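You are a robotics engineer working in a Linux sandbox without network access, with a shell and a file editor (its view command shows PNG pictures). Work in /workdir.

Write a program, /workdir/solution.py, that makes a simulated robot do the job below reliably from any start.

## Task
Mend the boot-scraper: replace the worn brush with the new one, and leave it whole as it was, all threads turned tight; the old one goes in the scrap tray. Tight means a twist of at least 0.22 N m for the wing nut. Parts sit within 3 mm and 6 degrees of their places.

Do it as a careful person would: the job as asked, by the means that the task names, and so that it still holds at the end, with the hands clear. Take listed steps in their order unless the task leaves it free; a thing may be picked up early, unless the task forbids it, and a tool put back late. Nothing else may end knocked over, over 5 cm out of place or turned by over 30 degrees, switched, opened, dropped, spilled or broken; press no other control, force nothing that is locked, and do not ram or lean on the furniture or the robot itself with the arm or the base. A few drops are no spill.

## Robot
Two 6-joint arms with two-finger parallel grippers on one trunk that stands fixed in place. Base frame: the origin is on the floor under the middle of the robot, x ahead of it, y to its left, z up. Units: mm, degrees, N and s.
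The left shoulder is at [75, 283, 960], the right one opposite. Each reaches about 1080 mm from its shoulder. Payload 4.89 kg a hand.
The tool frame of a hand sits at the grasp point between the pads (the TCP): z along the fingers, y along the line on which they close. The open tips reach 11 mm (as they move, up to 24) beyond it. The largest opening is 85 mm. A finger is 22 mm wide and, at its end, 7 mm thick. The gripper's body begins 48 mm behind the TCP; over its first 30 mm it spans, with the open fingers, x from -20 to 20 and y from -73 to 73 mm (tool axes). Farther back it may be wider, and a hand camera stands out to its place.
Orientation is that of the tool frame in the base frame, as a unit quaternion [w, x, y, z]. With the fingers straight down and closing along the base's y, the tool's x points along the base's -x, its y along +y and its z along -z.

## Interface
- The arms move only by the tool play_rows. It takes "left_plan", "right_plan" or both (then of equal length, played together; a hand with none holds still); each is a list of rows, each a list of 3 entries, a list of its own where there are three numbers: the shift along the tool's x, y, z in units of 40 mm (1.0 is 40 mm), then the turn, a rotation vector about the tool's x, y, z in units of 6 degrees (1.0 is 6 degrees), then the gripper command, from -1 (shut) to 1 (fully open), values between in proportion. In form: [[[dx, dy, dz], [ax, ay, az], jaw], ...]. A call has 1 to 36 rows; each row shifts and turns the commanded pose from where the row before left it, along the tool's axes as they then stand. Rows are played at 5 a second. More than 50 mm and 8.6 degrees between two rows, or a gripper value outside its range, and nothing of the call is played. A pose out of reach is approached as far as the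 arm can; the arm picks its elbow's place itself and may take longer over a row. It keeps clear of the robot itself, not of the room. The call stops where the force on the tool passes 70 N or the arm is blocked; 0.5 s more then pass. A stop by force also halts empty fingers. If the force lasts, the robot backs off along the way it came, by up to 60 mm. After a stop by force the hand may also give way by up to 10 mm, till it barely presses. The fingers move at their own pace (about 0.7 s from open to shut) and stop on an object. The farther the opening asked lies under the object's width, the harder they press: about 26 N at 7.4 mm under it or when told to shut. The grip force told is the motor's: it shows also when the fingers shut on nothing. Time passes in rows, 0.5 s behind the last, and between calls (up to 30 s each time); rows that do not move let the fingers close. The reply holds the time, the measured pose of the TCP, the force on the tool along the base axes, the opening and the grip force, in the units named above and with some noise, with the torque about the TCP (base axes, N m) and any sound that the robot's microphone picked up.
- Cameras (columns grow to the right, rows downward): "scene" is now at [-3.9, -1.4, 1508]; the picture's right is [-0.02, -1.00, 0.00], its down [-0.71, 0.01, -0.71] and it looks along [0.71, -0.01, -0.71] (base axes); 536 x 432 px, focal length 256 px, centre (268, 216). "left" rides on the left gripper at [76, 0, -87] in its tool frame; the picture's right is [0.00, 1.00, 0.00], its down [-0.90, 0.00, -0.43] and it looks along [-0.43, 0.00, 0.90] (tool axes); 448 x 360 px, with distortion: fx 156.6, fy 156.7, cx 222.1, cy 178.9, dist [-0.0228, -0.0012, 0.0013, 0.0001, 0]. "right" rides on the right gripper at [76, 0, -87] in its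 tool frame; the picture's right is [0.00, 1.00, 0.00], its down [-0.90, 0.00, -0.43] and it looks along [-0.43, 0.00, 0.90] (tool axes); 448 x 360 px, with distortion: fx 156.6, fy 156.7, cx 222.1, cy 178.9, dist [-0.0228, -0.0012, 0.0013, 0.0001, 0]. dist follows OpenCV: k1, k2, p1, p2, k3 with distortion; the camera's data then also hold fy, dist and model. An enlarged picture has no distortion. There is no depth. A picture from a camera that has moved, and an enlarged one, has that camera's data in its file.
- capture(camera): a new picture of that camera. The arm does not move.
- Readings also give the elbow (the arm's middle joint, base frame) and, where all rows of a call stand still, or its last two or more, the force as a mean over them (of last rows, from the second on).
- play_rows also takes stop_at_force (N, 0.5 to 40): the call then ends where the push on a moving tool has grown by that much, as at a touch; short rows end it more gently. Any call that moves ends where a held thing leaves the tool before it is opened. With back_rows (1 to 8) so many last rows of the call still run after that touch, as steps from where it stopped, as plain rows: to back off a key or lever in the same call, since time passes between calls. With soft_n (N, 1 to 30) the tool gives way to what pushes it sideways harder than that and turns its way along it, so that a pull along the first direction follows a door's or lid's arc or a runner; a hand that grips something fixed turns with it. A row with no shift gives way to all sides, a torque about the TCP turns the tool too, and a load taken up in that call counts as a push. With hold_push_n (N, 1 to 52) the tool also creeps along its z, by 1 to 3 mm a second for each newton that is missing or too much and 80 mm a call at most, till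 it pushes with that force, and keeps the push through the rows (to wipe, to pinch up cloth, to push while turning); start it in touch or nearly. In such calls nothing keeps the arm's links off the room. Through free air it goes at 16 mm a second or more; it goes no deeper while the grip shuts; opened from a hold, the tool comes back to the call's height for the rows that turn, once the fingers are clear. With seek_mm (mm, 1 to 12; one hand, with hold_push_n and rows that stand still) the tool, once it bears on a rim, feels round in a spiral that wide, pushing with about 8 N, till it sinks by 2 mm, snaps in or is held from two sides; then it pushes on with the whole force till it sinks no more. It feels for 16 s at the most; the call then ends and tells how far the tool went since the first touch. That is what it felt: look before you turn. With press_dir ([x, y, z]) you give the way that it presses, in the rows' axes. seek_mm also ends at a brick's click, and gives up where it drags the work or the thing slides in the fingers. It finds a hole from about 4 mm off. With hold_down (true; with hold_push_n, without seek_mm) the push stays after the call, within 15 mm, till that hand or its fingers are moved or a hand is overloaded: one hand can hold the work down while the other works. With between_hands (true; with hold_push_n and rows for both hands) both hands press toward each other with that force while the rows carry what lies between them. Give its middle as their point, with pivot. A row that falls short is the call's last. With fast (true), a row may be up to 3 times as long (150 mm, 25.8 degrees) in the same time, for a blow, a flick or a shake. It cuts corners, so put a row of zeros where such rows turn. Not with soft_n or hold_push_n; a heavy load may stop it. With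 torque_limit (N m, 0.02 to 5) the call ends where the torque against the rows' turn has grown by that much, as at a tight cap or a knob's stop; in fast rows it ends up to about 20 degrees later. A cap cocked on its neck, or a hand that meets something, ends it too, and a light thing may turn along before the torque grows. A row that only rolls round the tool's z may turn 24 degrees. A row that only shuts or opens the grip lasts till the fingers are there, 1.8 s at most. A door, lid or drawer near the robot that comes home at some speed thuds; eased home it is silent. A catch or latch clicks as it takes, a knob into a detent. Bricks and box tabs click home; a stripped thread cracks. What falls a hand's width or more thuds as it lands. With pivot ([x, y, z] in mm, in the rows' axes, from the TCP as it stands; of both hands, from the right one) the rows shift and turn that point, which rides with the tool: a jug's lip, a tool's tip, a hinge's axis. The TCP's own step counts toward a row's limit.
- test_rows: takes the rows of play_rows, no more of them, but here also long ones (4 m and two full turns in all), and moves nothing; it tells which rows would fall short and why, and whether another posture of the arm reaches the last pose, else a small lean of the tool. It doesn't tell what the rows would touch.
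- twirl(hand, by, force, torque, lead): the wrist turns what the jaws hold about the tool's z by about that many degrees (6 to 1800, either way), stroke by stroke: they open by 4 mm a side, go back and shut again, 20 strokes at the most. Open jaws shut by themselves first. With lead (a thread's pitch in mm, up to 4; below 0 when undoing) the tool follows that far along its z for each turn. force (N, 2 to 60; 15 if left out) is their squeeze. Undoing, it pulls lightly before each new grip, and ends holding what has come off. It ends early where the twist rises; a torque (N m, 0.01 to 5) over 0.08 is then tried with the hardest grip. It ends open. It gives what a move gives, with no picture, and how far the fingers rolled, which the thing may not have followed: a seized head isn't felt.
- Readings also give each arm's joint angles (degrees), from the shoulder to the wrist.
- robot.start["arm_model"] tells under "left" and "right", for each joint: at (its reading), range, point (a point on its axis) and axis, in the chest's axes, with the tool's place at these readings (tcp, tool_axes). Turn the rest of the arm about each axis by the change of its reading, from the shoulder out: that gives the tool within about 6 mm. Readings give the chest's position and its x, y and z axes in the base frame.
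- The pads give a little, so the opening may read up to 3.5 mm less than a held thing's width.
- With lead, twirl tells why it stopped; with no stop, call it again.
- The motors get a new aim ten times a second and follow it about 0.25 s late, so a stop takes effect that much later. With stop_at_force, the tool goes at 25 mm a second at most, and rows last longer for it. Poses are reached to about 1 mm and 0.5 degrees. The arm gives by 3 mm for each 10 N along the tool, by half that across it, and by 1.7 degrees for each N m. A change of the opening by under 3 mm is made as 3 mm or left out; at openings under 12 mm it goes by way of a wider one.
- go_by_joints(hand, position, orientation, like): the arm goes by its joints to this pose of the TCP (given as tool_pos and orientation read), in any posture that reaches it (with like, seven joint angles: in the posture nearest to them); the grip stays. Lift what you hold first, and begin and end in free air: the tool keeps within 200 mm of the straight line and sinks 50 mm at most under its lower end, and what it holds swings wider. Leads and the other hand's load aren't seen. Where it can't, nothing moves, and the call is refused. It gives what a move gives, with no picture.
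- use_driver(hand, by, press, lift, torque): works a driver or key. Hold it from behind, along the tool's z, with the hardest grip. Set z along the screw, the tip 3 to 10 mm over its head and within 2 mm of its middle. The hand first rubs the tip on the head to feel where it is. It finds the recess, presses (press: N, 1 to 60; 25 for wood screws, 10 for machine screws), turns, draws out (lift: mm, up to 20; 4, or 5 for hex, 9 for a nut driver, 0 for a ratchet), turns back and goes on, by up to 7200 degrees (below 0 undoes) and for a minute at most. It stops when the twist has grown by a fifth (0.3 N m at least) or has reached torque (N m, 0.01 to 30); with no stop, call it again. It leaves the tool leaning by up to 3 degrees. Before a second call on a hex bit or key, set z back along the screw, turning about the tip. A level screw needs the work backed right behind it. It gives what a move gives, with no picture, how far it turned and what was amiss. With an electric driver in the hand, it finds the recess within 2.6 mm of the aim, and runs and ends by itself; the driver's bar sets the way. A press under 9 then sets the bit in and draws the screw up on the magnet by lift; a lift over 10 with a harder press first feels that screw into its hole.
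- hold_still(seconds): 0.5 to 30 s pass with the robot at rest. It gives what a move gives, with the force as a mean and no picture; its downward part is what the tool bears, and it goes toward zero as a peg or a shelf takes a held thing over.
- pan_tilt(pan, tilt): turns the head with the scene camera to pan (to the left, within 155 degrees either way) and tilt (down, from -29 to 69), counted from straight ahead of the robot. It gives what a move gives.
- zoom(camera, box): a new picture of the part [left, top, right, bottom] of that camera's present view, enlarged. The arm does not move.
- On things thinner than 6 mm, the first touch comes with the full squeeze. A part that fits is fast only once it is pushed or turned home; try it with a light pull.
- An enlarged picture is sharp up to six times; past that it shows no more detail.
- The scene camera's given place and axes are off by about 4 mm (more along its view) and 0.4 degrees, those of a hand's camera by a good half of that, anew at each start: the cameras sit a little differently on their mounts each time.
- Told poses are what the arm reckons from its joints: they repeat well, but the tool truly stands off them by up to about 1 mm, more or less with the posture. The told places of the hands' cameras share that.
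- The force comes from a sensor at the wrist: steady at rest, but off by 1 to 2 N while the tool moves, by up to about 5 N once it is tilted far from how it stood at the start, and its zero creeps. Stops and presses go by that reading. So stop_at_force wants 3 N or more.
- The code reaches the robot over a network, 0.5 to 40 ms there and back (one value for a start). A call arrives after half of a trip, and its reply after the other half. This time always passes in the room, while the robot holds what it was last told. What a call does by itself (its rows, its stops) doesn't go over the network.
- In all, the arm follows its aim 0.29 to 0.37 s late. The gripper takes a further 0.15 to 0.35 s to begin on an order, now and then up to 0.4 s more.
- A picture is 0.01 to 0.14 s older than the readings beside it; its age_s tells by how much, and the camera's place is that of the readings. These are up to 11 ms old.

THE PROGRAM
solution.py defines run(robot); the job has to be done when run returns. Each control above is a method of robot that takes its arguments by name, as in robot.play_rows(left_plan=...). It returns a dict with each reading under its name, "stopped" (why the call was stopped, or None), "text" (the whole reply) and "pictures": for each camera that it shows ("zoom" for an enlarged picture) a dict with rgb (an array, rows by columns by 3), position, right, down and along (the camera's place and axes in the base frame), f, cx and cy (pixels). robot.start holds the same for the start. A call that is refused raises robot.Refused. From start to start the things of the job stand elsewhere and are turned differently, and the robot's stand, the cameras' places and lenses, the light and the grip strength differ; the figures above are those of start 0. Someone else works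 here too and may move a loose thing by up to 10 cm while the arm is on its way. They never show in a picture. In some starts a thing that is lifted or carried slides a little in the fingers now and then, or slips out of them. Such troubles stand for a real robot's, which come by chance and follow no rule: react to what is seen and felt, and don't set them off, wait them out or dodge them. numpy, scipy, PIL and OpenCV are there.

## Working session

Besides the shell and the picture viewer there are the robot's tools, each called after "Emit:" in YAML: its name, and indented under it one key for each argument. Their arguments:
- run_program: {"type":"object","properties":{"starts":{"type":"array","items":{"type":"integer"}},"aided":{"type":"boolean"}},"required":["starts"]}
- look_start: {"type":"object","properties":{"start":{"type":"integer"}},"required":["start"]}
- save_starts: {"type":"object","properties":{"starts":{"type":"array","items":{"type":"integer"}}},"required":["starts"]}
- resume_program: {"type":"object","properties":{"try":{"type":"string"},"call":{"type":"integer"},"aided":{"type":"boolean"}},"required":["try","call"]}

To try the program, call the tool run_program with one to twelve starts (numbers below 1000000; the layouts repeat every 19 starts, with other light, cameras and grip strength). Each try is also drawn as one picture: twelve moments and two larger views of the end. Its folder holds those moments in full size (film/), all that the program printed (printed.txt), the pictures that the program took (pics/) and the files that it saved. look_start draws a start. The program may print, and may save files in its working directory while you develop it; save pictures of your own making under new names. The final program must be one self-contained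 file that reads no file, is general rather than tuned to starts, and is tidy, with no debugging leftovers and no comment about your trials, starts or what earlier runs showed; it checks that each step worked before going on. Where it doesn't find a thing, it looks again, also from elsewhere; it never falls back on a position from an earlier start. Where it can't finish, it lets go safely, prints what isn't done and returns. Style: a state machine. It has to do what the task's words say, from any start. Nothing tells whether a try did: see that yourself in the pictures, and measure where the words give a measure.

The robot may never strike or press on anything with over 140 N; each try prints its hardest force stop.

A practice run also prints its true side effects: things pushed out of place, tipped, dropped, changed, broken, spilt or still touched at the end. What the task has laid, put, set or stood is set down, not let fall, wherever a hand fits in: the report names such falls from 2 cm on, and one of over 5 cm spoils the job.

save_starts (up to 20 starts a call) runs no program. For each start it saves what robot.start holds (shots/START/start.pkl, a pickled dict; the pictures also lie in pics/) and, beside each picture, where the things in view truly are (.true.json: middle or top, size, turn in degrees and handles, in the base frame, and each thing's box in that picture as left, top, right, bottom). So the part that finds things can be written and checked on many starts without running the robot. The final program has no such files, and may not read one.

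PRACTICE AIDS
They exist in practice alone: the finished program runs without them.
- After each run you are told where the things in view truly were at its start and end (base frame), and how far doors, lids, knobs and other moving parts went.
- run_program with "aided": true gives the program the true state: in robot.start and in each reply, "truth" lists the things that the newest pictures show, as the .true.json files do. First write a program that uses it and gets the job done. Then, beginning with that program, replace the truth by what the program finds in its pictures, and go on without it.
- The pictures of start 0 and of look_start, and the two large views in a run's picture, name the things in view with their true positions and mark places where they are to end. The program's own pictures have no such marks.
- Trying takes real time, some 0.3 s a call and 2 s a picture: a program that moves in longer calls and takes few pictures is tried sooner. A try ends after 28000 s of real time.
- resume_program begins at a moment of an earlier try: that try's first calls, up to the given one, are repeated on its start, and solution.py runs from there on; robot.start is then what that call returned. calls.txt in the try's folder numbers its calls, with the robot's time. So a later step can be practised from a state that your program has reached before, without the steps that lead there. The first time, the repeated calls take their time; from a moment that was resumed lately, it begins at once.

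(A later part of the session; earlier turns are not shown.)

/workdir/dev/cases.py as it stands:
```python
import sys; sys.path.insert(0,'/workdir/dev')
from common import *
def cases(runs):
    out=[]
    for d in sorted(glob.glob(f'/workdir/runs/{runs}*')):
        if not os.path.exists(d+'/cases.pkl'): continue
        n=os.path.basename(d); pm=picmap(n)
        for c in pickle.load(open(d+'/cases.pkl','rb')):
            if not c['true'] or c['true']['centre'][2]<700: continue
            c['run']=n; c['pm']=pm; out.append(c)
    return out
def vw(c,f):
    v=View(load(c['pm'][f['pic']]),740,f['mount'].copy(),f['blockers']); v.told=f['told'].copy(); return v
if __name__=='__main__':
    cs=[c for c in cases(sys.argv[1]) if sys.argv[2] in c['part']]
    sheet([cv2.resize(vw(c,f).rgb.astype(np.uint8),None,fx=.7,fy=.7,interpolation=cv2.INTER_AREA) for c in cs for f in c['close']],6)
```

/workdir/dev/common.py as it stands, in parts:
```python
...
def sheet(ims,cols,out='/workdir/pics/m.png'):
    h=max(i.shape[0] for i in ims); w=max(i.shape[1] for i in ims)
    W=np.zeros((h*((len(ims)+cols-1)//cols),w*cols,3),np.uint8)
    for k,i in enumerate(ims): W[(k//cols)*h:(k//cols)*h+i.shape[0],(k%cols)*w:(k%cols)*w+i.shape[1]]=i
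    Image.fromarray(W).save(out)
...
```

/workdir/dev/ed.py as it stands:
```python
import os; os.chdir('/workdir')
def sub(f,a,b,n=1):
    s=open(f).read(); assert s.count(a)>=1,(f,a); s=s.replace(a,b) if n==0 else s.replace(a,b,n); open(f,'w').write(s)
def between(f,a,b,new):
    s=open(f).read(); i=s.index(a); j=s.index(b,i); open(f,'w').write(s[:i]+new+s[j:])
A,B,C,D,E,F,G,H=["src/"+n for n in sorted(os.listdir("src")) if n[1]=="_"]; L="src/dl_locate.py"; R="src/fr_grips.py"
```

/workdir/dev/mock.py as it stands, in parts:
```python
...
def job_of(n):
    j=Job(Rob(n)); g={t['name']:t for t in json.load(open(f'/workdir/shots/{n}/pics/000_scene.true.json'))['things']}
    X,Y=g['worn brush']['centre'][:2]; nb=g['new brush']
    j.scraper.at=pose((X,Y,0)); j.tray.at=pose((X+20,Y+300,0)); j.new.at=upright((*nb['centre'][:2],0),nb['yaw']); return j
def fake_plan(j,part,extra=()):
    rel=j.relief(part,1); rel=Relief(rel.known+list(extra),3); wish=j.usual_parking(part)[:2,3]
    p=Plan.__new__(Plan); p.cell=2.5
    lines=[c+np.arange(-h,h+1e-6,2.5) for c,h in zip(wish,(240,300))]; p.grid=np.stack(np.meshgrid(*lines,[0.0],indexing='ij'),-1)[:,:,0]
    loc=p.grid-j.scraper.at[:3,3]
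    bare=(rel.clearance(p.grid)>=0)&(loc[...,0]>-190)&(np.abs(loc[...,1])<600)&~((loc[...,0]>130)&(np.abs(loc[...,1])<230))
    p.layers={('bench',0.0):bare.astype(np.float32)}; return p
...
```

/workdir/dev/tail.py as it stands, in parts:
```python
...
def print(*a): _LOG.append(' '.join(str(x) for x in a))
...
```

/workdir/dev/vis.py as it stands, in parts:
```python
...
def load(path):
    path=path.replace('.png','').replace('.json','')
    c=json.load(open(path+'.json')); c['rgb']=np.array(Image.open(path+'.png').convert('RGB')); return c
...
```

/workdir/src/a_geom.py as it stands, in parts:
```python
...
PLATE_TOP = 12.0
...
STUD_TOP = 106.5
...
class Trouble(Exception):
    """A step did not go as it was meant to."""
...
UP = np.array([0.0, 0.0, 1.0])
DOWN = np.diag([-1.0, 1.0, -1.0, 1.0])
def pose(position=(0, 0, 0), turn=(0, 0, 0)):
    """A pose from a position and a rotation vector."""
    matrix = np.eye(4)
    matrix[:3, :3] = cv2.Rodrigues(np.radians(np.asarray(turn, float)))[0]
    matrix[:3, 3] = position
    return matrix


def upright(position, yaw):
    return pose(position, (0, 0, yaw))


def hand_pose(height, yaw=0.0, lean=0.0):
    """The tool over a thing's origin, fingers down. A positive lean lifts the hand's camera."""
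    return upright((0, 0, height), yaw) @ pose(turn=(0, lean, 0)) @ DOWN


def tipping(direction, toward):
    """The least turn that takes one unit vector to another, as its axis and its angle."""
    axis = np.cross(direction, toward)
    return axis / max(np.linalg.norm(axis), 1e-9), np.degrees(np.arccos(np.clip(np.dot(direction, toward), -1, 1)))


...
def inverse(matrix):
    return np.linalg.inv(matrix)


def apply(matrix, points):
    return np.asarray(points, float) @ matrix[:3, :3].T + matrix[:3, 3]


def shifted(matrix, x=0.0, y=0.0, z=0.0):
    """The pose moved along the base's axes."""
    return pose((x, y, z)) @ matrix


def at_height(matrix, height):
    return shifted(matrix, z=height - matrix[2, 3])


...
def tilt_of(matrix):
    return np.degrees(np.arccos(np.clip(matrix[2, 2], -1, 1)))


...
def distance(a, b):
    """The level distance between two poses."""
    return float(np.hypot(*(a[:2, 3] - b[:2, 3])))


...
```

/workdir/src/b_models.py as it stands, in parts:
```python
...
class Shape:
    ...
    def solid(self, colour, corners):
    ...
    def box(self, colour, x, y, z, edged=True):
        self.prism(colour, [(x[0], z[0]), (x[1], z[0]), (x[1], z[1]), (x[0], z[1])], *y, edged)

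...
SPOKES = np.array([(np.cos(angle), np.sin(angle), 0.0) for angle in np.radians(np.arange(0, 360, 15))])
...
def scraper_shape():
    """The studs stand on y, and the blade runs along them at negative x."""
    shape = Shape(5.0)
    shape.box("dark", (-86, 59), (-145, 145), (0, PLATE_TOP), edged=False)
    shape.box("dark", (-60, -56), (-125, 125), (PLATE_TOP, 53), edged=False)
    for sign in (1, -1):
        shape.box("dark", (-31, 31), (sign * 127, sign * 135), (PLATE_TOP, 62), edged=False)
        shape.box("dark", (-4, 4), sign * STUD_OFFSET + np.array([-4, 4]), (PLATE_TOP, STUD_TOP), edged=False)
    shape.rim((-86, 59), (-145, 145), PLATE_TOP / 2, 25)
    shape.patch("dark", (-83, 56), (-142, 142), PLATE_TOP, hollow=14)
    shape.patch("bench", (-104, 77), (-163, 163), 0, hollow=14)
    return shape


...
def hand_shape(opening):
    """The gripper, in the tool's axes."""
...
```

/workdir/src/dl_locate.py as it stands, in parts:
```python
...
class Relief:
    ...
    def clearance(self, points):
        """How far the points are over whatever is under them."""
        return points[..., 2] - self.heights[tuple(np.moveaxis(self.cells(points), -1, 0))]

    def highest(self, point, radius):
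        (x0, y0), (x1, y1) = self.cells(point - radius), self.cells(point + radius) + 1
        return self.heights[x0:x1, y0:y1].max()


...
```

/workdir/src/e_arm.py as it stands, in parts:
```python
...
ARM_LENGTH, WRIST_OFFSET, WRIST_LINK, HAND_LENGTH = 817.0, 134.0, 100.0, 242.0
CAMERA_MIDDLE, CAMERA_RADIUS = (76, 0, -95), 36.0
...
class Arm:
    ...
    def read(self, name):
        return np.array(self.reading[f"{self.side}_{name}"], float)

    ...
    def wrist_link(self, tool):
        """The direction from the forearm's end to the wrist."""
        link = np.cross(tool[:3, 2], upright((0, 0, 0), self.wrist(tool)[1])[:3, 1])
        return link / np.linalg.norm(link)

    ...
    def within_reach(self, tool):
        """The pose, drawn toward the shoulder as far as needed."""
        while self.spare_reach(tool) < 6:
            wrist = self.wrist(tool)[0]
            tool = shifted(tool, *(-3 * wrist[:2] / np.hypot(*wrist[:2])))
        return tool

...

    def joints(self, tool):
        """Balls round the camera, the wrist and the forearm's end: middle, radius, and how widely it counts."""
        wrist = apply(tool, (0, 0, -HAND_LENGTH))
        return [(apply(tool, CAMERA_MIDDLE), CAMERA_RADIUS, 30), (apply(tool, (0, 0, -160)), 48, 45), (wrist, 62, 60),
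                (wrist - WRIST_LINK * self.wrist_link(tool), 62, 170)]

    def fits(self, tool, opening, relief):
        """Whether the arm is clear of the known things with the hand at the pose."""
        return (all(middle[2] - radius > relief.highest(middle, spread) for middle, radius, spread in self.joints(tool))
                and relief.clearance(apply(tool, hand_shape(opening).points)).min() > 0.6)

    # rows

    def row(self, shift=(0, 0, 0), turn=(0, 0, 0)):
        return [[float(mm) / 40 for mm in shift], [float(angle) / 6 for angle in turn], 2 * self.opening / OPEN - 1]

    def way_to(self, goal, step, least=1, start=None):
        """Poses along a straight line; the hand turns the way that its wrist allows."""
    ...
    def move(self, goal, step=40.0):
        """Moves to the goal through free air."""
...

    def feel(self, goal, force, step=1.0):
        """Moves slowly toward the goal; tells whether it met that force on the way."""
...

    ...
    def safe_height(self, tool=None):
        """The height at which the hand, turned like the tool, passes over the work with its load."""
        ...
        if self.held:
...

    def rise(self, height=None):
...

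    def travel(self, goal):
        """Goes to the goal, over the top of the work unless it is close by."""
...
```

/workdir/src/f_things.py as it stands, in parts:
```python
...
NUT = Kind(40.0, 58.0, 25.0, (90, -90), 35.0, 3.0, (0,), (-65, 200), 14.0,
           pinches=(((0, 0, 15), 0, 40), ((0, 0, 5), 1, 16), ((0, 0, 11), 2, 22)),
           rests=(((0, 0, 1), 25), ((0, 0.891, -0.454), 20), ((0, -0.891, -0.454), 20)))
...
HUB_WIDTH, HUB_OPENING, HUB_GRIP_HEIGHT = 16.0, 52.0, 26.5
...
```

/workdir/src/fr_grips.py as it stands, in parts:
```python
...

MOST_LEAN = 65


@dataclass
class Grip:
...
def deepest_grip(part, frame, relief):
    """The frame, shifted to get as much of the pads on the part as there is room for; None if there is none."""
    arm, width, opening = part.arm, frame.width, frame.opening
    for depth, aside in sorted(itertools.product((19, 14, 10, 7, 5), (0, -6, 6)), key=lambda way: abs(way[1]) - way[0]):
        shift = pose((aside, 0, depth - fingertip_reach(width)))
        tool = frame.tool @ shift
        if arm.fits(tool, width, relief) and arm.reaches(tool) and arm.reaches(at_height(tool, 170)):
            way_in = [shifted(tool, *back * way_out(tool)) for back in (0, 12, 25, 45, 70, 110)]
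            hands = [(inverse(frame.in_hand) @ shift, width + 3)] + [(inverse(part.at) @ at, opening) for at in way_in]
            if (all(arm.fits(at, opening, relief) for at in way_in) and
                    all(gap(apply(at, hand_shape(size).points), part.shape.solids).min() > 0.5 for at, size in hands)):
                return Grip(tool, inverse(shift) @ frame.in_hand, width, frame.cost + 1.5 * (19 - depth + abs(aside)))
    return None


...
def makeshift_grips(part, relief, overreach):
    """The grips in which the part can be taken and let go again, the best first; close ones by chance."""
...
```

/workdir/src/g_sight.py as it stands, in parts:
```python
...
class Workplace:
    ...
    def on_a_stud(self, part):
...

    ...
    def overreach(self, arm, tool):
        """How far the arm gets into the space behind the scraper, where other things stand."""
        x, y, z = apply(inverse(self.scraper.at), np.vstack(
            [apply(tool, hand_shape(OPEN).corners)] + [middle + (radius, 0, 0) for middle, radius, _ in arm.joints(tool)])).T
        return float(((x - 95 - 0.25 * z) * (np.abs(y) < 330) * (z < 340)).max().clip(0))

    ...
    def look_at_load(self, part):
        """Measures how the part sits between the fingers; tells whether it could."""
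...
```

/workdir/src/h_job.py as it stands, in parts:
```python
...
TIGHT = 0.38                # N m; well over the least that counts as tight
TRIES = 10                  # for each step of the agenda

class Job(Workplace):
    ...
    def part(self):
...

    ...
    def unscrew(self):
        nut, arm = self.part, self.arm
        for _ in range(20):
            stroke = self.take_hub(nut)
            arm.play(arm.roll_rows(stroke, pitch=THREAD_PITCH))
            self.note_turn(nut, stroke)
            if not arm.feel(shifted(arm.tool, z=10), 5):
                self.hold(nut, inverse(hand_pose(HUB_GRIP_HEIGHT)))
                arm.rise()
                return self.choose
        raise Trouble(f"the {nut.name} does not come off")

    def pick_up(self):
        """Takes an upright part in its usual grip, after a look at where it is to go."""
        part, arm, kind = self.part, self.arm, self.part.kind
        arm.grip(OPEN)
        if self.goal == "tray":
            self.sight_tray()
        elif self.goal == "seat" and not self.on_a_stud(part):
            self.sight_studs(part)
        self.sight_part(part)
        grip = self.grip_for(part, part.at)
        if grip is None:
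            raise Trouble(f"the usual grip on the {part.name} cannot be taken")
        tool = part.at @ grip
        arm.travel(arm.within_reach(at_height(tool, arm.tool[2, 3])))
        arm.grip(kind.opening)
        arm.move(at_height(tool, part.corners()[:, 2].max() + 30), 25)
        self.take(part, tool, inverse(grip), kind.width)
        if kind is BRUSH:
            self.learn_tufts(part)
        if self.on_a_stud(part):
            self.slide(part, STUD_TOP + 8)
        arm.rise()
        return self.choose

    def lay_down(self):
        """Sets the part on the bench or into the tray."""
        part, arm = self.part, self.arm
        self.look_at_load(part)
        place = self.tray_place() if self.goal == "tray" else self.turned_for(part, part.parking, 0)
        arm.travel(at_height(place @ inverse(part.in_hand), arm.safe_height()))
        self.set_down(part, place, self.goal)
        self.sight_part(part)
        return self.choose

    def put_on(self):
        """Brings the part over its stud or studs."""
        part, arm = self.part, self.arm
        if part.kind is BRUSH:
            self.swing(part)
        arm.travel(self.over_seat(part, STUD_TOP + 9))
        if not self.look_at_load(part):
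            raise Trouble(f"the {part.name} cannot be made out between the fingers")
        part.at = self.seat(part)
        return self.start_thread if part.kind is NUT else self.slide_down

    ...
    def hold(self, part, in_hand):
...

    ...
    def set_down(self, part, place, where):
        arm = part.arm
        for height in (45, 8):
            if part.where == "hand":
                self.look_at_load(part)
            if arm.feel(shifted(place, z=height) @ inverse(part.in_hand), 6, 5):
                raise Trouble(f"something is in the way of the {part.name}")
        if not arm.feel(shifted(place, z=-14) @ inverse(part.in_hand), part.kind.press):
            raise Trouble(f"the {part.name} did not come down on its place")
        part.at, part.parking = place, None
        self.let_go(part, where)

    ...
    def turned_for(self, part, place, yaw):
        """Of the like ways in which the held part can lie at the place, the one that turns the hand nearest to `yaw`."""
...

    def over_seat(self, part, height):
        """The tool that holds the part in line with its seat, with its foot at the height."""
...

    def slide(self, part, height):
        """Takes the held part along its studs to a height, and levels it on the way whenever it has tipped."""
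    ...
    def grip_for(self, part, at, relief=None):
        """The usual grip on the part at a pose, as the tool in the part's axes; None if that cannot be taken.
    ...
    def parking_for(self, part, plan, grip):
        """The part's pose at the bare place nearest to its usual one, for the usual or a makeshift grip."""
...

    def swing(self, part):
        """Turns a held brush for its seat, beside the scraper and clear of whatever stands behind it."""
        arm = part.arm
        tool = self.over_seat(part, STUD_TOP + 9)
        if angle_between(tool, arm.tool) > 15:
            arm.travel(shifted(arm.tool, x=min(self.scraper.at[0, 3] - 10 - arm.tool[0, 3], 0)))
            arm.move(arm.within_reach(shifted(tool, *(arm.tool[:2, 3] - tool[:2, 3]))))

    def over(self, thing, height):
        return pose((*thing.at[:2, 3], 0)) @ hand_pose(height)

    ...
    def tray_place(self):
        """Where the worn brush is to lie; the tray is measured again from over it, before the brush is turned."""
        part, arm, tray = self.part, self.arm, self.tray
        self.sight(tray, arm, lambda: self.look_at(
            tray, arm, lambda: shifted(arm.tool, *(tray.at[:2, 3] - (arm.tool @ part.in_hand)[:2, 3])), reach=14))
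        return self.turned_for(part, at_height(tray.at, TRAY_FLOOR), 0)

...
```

```bash
cd /workdir && python3 - <<'E'
exec(open('dev/ed.py').read())
sub(H,'''        if self.on_a_stud(part):
            self.slide(part, STUD_TOP + 8)
        arm.rise()
        return self.choose
''','''        if self.on_a_stud(part):
            self.slide(part, STUD_TOP + 8)
        return self.choose
''')
sub(H,'''        self.look_at_load(part)
        place = self.tray_place() if self.goal == "tray" else self.turned_for(part, part.parking, 0)
        arm.travel(at_height(place @ inverse(part.in_hand), arm.safe_height()))
''','''        self.look_at_load(part)
        if self.goal == "tray":
            place = self.tray_place()
            arm.travel(at_height(place @ inverse(part.in_hand), arm.safe_height()))
        else:
            place = self.turned_for(part, part.parking, 0)
            self.carry(part, place @ inverse(part.in_hand))
''')
sub(H,'''            self.swing(part)
''','''            self.swing(part)
        else:
            self.carry(part, self.over_seat(part, 0))
''')
between(H,'    def swing(self, part):','    def over(self','''    def carry(self, part, goal):
        """Takes a nut or side brush to over the goal, no higher than it has to be.

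        It leaves and nears its stud along the line of the studs, where a fall would not take it off the bench.
        """
        arm, relief, seat = part.arm, self.relief(part, 9), self.seat(part)
        points = np.vstack([hand_shape(round(arm.width)).points, apply(part.in_hand, part.shape.points)])
        gate = apply(self.scraper.at, (0, arm.sign * GATE, 0)) - (goal @ part.in_hand)[:3, 3]
        by_gate = (distance(arm.tool, seat) < 30) != (distance(goal, seat) < 30)
        for stop in [shifted(goal, *gate)] * by_gate + [goal]:
            way = [at_height(tool, 0) for tool in (arm.tool, *arm.way_to(stop, 8))]
            height = 8 + max(-relief.clearance(apply(tool, points)).min() for tool in way)
            height = max(height, LOWEST_CARRY - (way[-1] @ part.in_hand)[2, 3])
            if distance(arm.tool, stop) < 15:
                height = max(arm.tool[2, 3], height) if stop is goal else height
            if arm.feel(at_height(arm.tool, height), 8, 5):
                raise Trouble(f"something is in the way of the {part.name}")
            arm.move(at_height(stop, height), 20)

    def swing(self, part):
        """Takes the new brush into line with the studs; it is turned clear of whatever stands behind them."""
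        arm, tool = part.arm, self.over_seat(part, STUD_TOP + 9)
        arm.rise()
        if distance(arm.tool, tool) > 30:
            arm.move(arm.within_reach(shifted(arm.tool, x=tool[0, 3] - 10 - arm.tool[0, 3])), 30)
            arm.move(arm.within_reach(shifted(tool, *(arm.tool[:2, 3] - tool[:2, 3]))))

''')
sub(H,'''            if distance(arm.tool, stop) < 15:
                height = max(arm.tool[2, 3], height) if stop is goal else height
            if arm.feel(at_height(arm.tool, height), 8, 5):''','''            if abs(height - arm.tool[2, 3]) > 2 and arm.feel(at_height(arm.tool, height), 8, 5):''')
sub(H,'TRIES = 10 ','GATE = 192.0                # from the scraper\'s middle, along the line of the studs\nLOWEST_CARRY = 50.0\nTRIES = 10 ')
sub(H,'''                self.hold(nut, inverse(hand_pose(HUB_GRIP_HEIGHT)))
                arm.rise()
''','''                self.hold(nut, inverse(hand_pose(HUB_GRIP_HEIGHT)))
''')
sub(H,'''        part, arm, tray = self.part, self.arm, self.tray
''','''        part, arm, tray = self.part, self.arm, self.tray
        arm.rise()
''')
sub(H,'''        for height in (45, 8):
            if part.where == "hand":
                self.look_at_load(part)
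''','''        for height in (45, 8):
            if part.where == "hand":
                self.look_at_load(part)
''')
E
cat > dev/t14.py <<'E'
import sys; sys.path.insert(0,'/workdir/dev')
from mock import *
TR=pickle.load(open('/workdir/dev/true018.pkl','rb'))
def setup(n,name):
    j=job_of(n)
    while j.part.name!=name:
        p=j.part
        if j.goal=='bench': p.at=j.parking_for(p,fake_plan(j,p),None)
        if j.goal=='tray': p.at=at_height(j.tray.at,4)
        p.where=j.goal; j.agenda.pop(0)
    return j
def settle(p,at):
    up=min((np.array(u,float) for u,_ in p.kind.rests),key=lambda u:-(at[:3,:3]@u)[2]); ax,an=tipping(at[:3,:3]@up,UP); c=apply(at,p.shape.centre)
    at=pose(c,ax*an)@pose(-c)@at; return shifted(at,z=-apply(at,p.shape.corners)[:,2].min())
def rescue(j,at):
    p=j.part; arm=p.arm; p.at=at; p.where='astray'; out=[]; o=j.scraper.at[:3,3]
    for k in range(4):
        t=time.process_time()
        if j.grip_for(p,p.at) is not None: return out+['OK']
        grips=makeshift_grips(p,j.relief(p),lambda tool:j.overreach(arm,tool)); plan=fake_plan(j,p,[(p.shape,p.at)]); t1=time.process_time()
        if not grips: return out+['NO GRIP']
        for i,g in enumerate(grips[:8]):
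            at=j.parking_for(p,plan,g)
            if at is not None: break
        else: return out+['NO PLACE']
        out.append('[n%d i%d w%d c%d lean %d>%d tilt %d at %s ov%d %.0f+%.0fs]'%(len(grips),i,g.width,g.cost,tilt_of(g.tool@DOWN),tilt_of(at@inverse(g.in_hand)@DOWN),tilt_of(at),(at[:2,3]-o[:2]).astype(int),j.overreach(arm,g.tool),t1-t,time.process_time()-t1))
        p.at=settle(p,at)
    return out+['LOOP']
def one(k):
    n=int(k[0].split('start')[1]); j=setup(n,k[1]); at=TR[k]
    return ' '.join(map(str,(n,k[1],'tilt %d'%tilt_of(at),(at[:3,3]-j.scraper.at[:3,3]).astype(int),*rescue(j,at))))
if __name__=='__main__':
  import multiprocessing as mp
  with mp.Pool(2) as p:
    for l in p.imap(one,list(TR)): print(l,flush=True)
  j=setup(3,'new brush'); print(rescue(j,j.new.at))
E
export OMP_NUM_THREADS=1 OPENBLAS_NUM_THREADS=1; time python3 dev/t14.py | sed 's/  */ /g'
```

```text
10 left wing nut tilt 87 [-73 170 7] NO GRIP
10 right wing nut tilt 117 [ -74 -264 12] NO GRIP
10 right side brush tilt 89 [-136 -98 26] [n79 i0 w63 c41 lean 60>29 tilt 0 at [ 3 -202] ov0 2+1s] OK
10 new brush tilt 0 [-58 -91 50] OK
13 left wing nut tilt 0 [-33 174 0] NO GRIP
13 right wing nut tilt 118 [ -55 -197 12] [n8 i0 w22 c41 lean 0>12 tilt 102 at [-109 -220] ov0 0+1s] [n10 i0 w22 c31 lean 0>12 tilt 102 at [ -73 -266] ov0 0+1s] [n10 i0 w22 c31 lean 0>12 tilt 102 at [ -68 -191] ov0 0+1s] [n10 i0 w22 c31 lean 0>12 tilt 102 at [-106 -258] ov0 0+1s] LOOP
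13 right side brush tilt 79 [-19 -83 81] [n104 i0 w54 c26 lean 45>37 tilt 0 at [-110 -242] ov0 4+1s] OK
14 left wing nut tilt 0 [-84 194 0] OK
14 right wing nut tilt 0 [ -71 -184 0] OK
14 right side brush tilt 0 [ 1 -107 29] OK
14 left side brush tilt 89 [-142 150 21] [n85 i0 w54 c29 lean 54>35 tilt 0 at [ 11 411] ov0 3+1s] OK
14 new brush tilt 0 [ -59 -329 0] OK
7 left wing nut tilt 179 [-132 174 21] NO PLACE
7 right wing nut tilt 90 [-122 -153 7] [n17 i0 w40 c31 lean 6>64 tilt 20 at [ -66 -203] ov0 0+1s] OK
8 left wing nut tilt 117 [-13 234 12] NO GRIP
8 right wing nut tilt 49 [ -28 -214 6] NO GRIP
8 right side brush tilt 15 [-47 -98 47] [n16 i0 w63 c16 lean 12>3 tilt 0 at [-124 -240] ov0 2+1s] OK
8 new brush tilt 97 [-124 -143 29] [n46 i0 w42 c27 lean 9>65 tilt 25 at [ -25 -406] ov0 2+1s] OK
9 left wing nut tilt 118 [-167 149 12] [n22 i0 w22 c32 lean 0>12 tilt 102 at [-65 189] ov0 1+1s] [n5 i0 w22 c31 lean 0>12 tilt 102 at [-135 188] ov0 0+1s] [n10 i0 w22 c31 lean 0>12 tilt 102 at [-58 208] ov0 0+1s] [n7 i0 w22 c31 lean 0>12 tilt 102 at [-135 188] ov0 0+1s] LOOP
9 right wing nut tilt 0 [ -85 -196 0] OK
9 right side brush tilt 89 [-136 -96 27] [n74 i0 w63 c29 lean 30>59 tilt 0 at [ 3 -199] ov0 2+1s] OK
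9 worn brush tilt 61 [-25 169 61] [n64 i0 w42 c37 lean 0>65 tilt 25 at [-20 428] ov0 3+1s] OK
9 new brush tilt 4 [ -71 -255 8] OK
['[n12 i0 w54 c22 lean 0>0 tilt 0 at [ -20 -400] ov0 0+1s]', 'OK']
real	0m25.239s
user	0m42.057s
sys	0m1.494s
```

```bash
cd /workdir && python3 - <<'E'
exec(open('dev/ed.py').read())
sub(R,'''    for depth, aside in sorted(itertools.product((19, 14, 10, 7, 5), (0, -6, 6)), key=lambda way: abs(way[1]) - way[0]):
''','''    for depth, aside in PAD_SPOTS:
''')
sub(R,'MOST_LEAN = 65\n','''MOST_LEAN = 65
PAD_SPOTS = sorted(itertools.product((19, 13, 9, 6, 4, 2.5), (0, -5, 5, -8, 8)),      # from the tip and the middle
                   key=lambda spot: (-min(spot[0], 11 - abs(spot[1])), abs(spot[1]) - spot[0]))
''')
sub(F,'(((0, 0, 15), 0, 40), ((0, 0, 5), 1, 16)','(((0, 0, 14), 0, 40), ((0, 0, 6), 1, 16)')
E
export OMP_NUM_THREADS=1 OPENBLAS_NUM_THREADS=1; time python3 dev/t14.py | sed 's/  */ /g' | grep nut
```

```text
10 left wing nut tilt 87 [-73 170 7] NO GRIP
10 right wing nut tilt 117 [ -74 -264 12] NO GRIP
13 left wing nut tilt 0 [-33 174 0] [n12 i0 w16 c24 lean 0>0 tilt 0 at [-85 195] ov0 0+1s] OK
13 right wing nut tilt 118 [ -55 -197 12] [n14 i2 w22 c43 lean 6>12 tilt 102 at [-109 -220] ov0 1+3s] [n53 i0 w40 c23 lean 0>0 tilt 116 at [ -75 -283] ov0 1+1s] [n45 i0 w40 c59 lean 59>42 tilt 14 at [ -72 -200] ov0 1+1s] OK
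14 left wing nut tilt 0 [-84 194 0] OK
14 right wing nut tilt 0 [ -71 -184 0] OK
7 left wing nut tilt 179 [-132 174 21] [n26 i0 w40 c28 lean 12>40 tilt 127 at [-61 198] ov0 1+1s] [n47 i0 w40 c23 lean 0>0 tilt 117 at [-129 189] ov0 1+1s] [n44 i0 w40 c23 lean 0>0 tilt 117 at [-64 208] ov0 1+1s] [n40 i0 w40 c23 lean 0>0 tilt 117 at [-110 198] ov0 1+1s] LOOP
7 right wing nut tilt 90 [-122 -153 7] [n50 i0 w40 c49 lean 29>60 tilt 0 at [ -65 -200] ov0 1+1s] OK
8 left wing nut tilt 117 [-13 234 12] [n2 i0 w40 c34 lean 2>0 tilt 116 at [-77 188] ov0 1+1s] [n31 i0 w40 c23 lean 0>0 tilt 116 at [-134 176] ov0 1+1s] [n57 i0 w40 c49 lean 29>62 tilt 25 at [-140 120] ov0 1+1s] OK
8 right wing nut tilt 49 [ -28 -214 6] NO GRIP
9 left wing nut tilt 118 [-167 149 12] [n71 i0 w40 c54 lean 42>61 tilt 15 at [-92 193] ov0 1+1s] OK
9 right wing nut tilt 0 [ -85 -196 0] OK
real	0m33.171s
user	0m57.346s
sys	0m1.415s
```

```bash
cd /workdir && python3 - <<'E'
exec(open('dev/ed.py').read())
between(E,'    def joints(self, tool):','    # rows','''    def joints(self, tool):
        """Balls round the camera, the wrist's joints and the forearm, as middles and radii."""
        wrist = apply(tool, (0, 0, -HAND_LENGTH))
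        knuckle = wrist - WRIST_LINK * self.wrist_link(tool)
        aside = self.sign * WRIST_OFFSET * upright((0, 0, 0), self.wrist(tool)[1])[:3, 1]
        forearm = np.linspace(knuckle + aside, self.shoulder - (0, 0, self.bench), 9)[:4]
        return [(apply(tool, CAMERA_MIDDLE), CAMERA_RADIUS), (apply(tool, (0, 0, -160)), 46.0),
                *((middle, 55.0) for middle in (wrist, knuckle, *forearm))]

    def fits(self, tool, opening, relief):
        """Whether the arm is clear of the known things with the hand at the pose."""
        return (relief.clearance(apply(tool, hand_shape(opening).points)).min() > 0.6 and
                all(middle[2] - radius > relief.highest(middle, radius) for middle, radius in self.joints(tool)))

''')
sub(G,'for middle, radius, _ in','for middle, radius in')
sub(B,'''    shape.box("dark", (-86, 59), (-145, 145), (0, PLATE_TOP), edged=False)
''','''    shape.solid("dark", [(x, y, z) + 25 * spoke for x in (-61, 34) for y in (-120, 120) for z in (0, PLATE_TOP)
                         for spoke in SPOKES[::2]])
''')
E
python3 - <<'E'
import pickle,numpy as np
s=pickle.load(open('/workdir/shots/0/start.pkl','rb'))
m=s['arm_model']['left']; print({k:np.round(v,1).tolist() for k,v in m.items()})
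E
export OMP_NUM_THREADS=1 OPENBLAS_NUM_THREADS=1; time python3 dev/t14.py | sed 's/  */ /g' | grep nut; python3 - <<'E'
import sys; sys.path.insert(0,'/workdir/dev')
from cases import *
cs=[c for c in cases('018') if (c['run'][9:],c['part']) in (('10','left wing nut'),('10','right wing nut'),('8','right wing nut'))]
sheet([vw(c,f).rgb.astype(np.uint8) for c in cs for f in c['close']],3)
E
```

```text
10 left wing nut tilt 87 [-73 170 7] [n11 i0 w22 c32 lean 6>15 tilt 103 at [-33 208] ov0 0+1s] [n24 i0 w40 c23 lean 0>0 tilt 116 at [-109 191] ov0 0+1s] [n45 i0 w40 c23 lean 0>0 tilt 116 at [-47 206] ov0 1+1s] [n26 i0 w40 c23 lean 0>0 tilt 116 at [-104 195] ov0 0+1s] LOOP
10 right wing nut tilt 117 [ -74 -264 12] NO GRIP
13 left wing nut tilt 0 [-33 174 0] [n12 i0 w16 c24 lean 0>0 tilt 0 at [-85 195] ov0 0+1s] OK
13 right wing nut tilt 118 [ -55 -197 12] [n14 i1 w22 c41 lean 0>12 tilt 102 at [-109 -220] ov0 0+2s] [n47 i0 w40 c23 lean 0>0 tilt 116 at [-134 -151] ov0 1+1s] [n46 i0 w40 c57 lean 54>43 tilt 19 at [ -73 -201] ov0 1+1s] OK
14 left wing nut tilt 0 [-84 194 0] OK
14 right wing nut tilt 0 [ -71 -184 0] OK
7 left wing nut tilt 179 [-132 174 21] [n25 i0 w40 c28 lean 12>40 tilt 127 at [-141 125] ov0 1+1s] [n55 i0 w40 c23 lean 0>0 tilt 117 at [-63 190] ov0 1+1s] [n37 i0 w40 c49 lean 29>61 tilt 25 at [-124 178] ov0 1+1s] OK
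7 right wing nut tilt 90 [-122 -153 7] [n50 i0 w40 c49 lean 29>60 tilt 0 at [ -65 -200] ov0 1+1s] OK
8 left wing nut tilt 117 [-13 234 12] [n2 i0 w40 c34 lean 2>0 tilt 116 at [-77 188] ov0 0+1s] [n32 i0 w40 c23 lean 0>0 tilt 116 at [-134 195] ov0 1+1s] [n45 i0 w40 c23 lean 0>0 tilt 116 at [-72 206] ov0 1+1s] [n33 i0 w40 c23 lean 0>0 tilt 116 at [-129 195] ov0 1+1s] LOOP
8 right wing nut tilt 49 [ -28 -214 6] NO GRIP
9 left wing nut tilt 118 [-167 149 12] [n71 i0 w40 c54 lean 42>61 tilt 15 at [-87 193] ov0 1+1s] OK
9 right wing nut tilt 0 [ -85 -196 0] OKTraceback (most recent call last):
  File "<stdin>", line 3, in <module>
    return _wrapfunc(a, 'round', decimals=decimals, out=out)
    return _wrapit(obj, method, *args, **kwds)
    result = getattr(arr, method)(*args, **kwds)
numpy._core._exceptions._UFuncOutputCastingError: Cannot cast ufunc 'multiply' output from dtype('float64') to dtype('bool') with casting rule 'same_kind'

real	0m32.829s
user	0m58.249s
sys	0m1.607s
```

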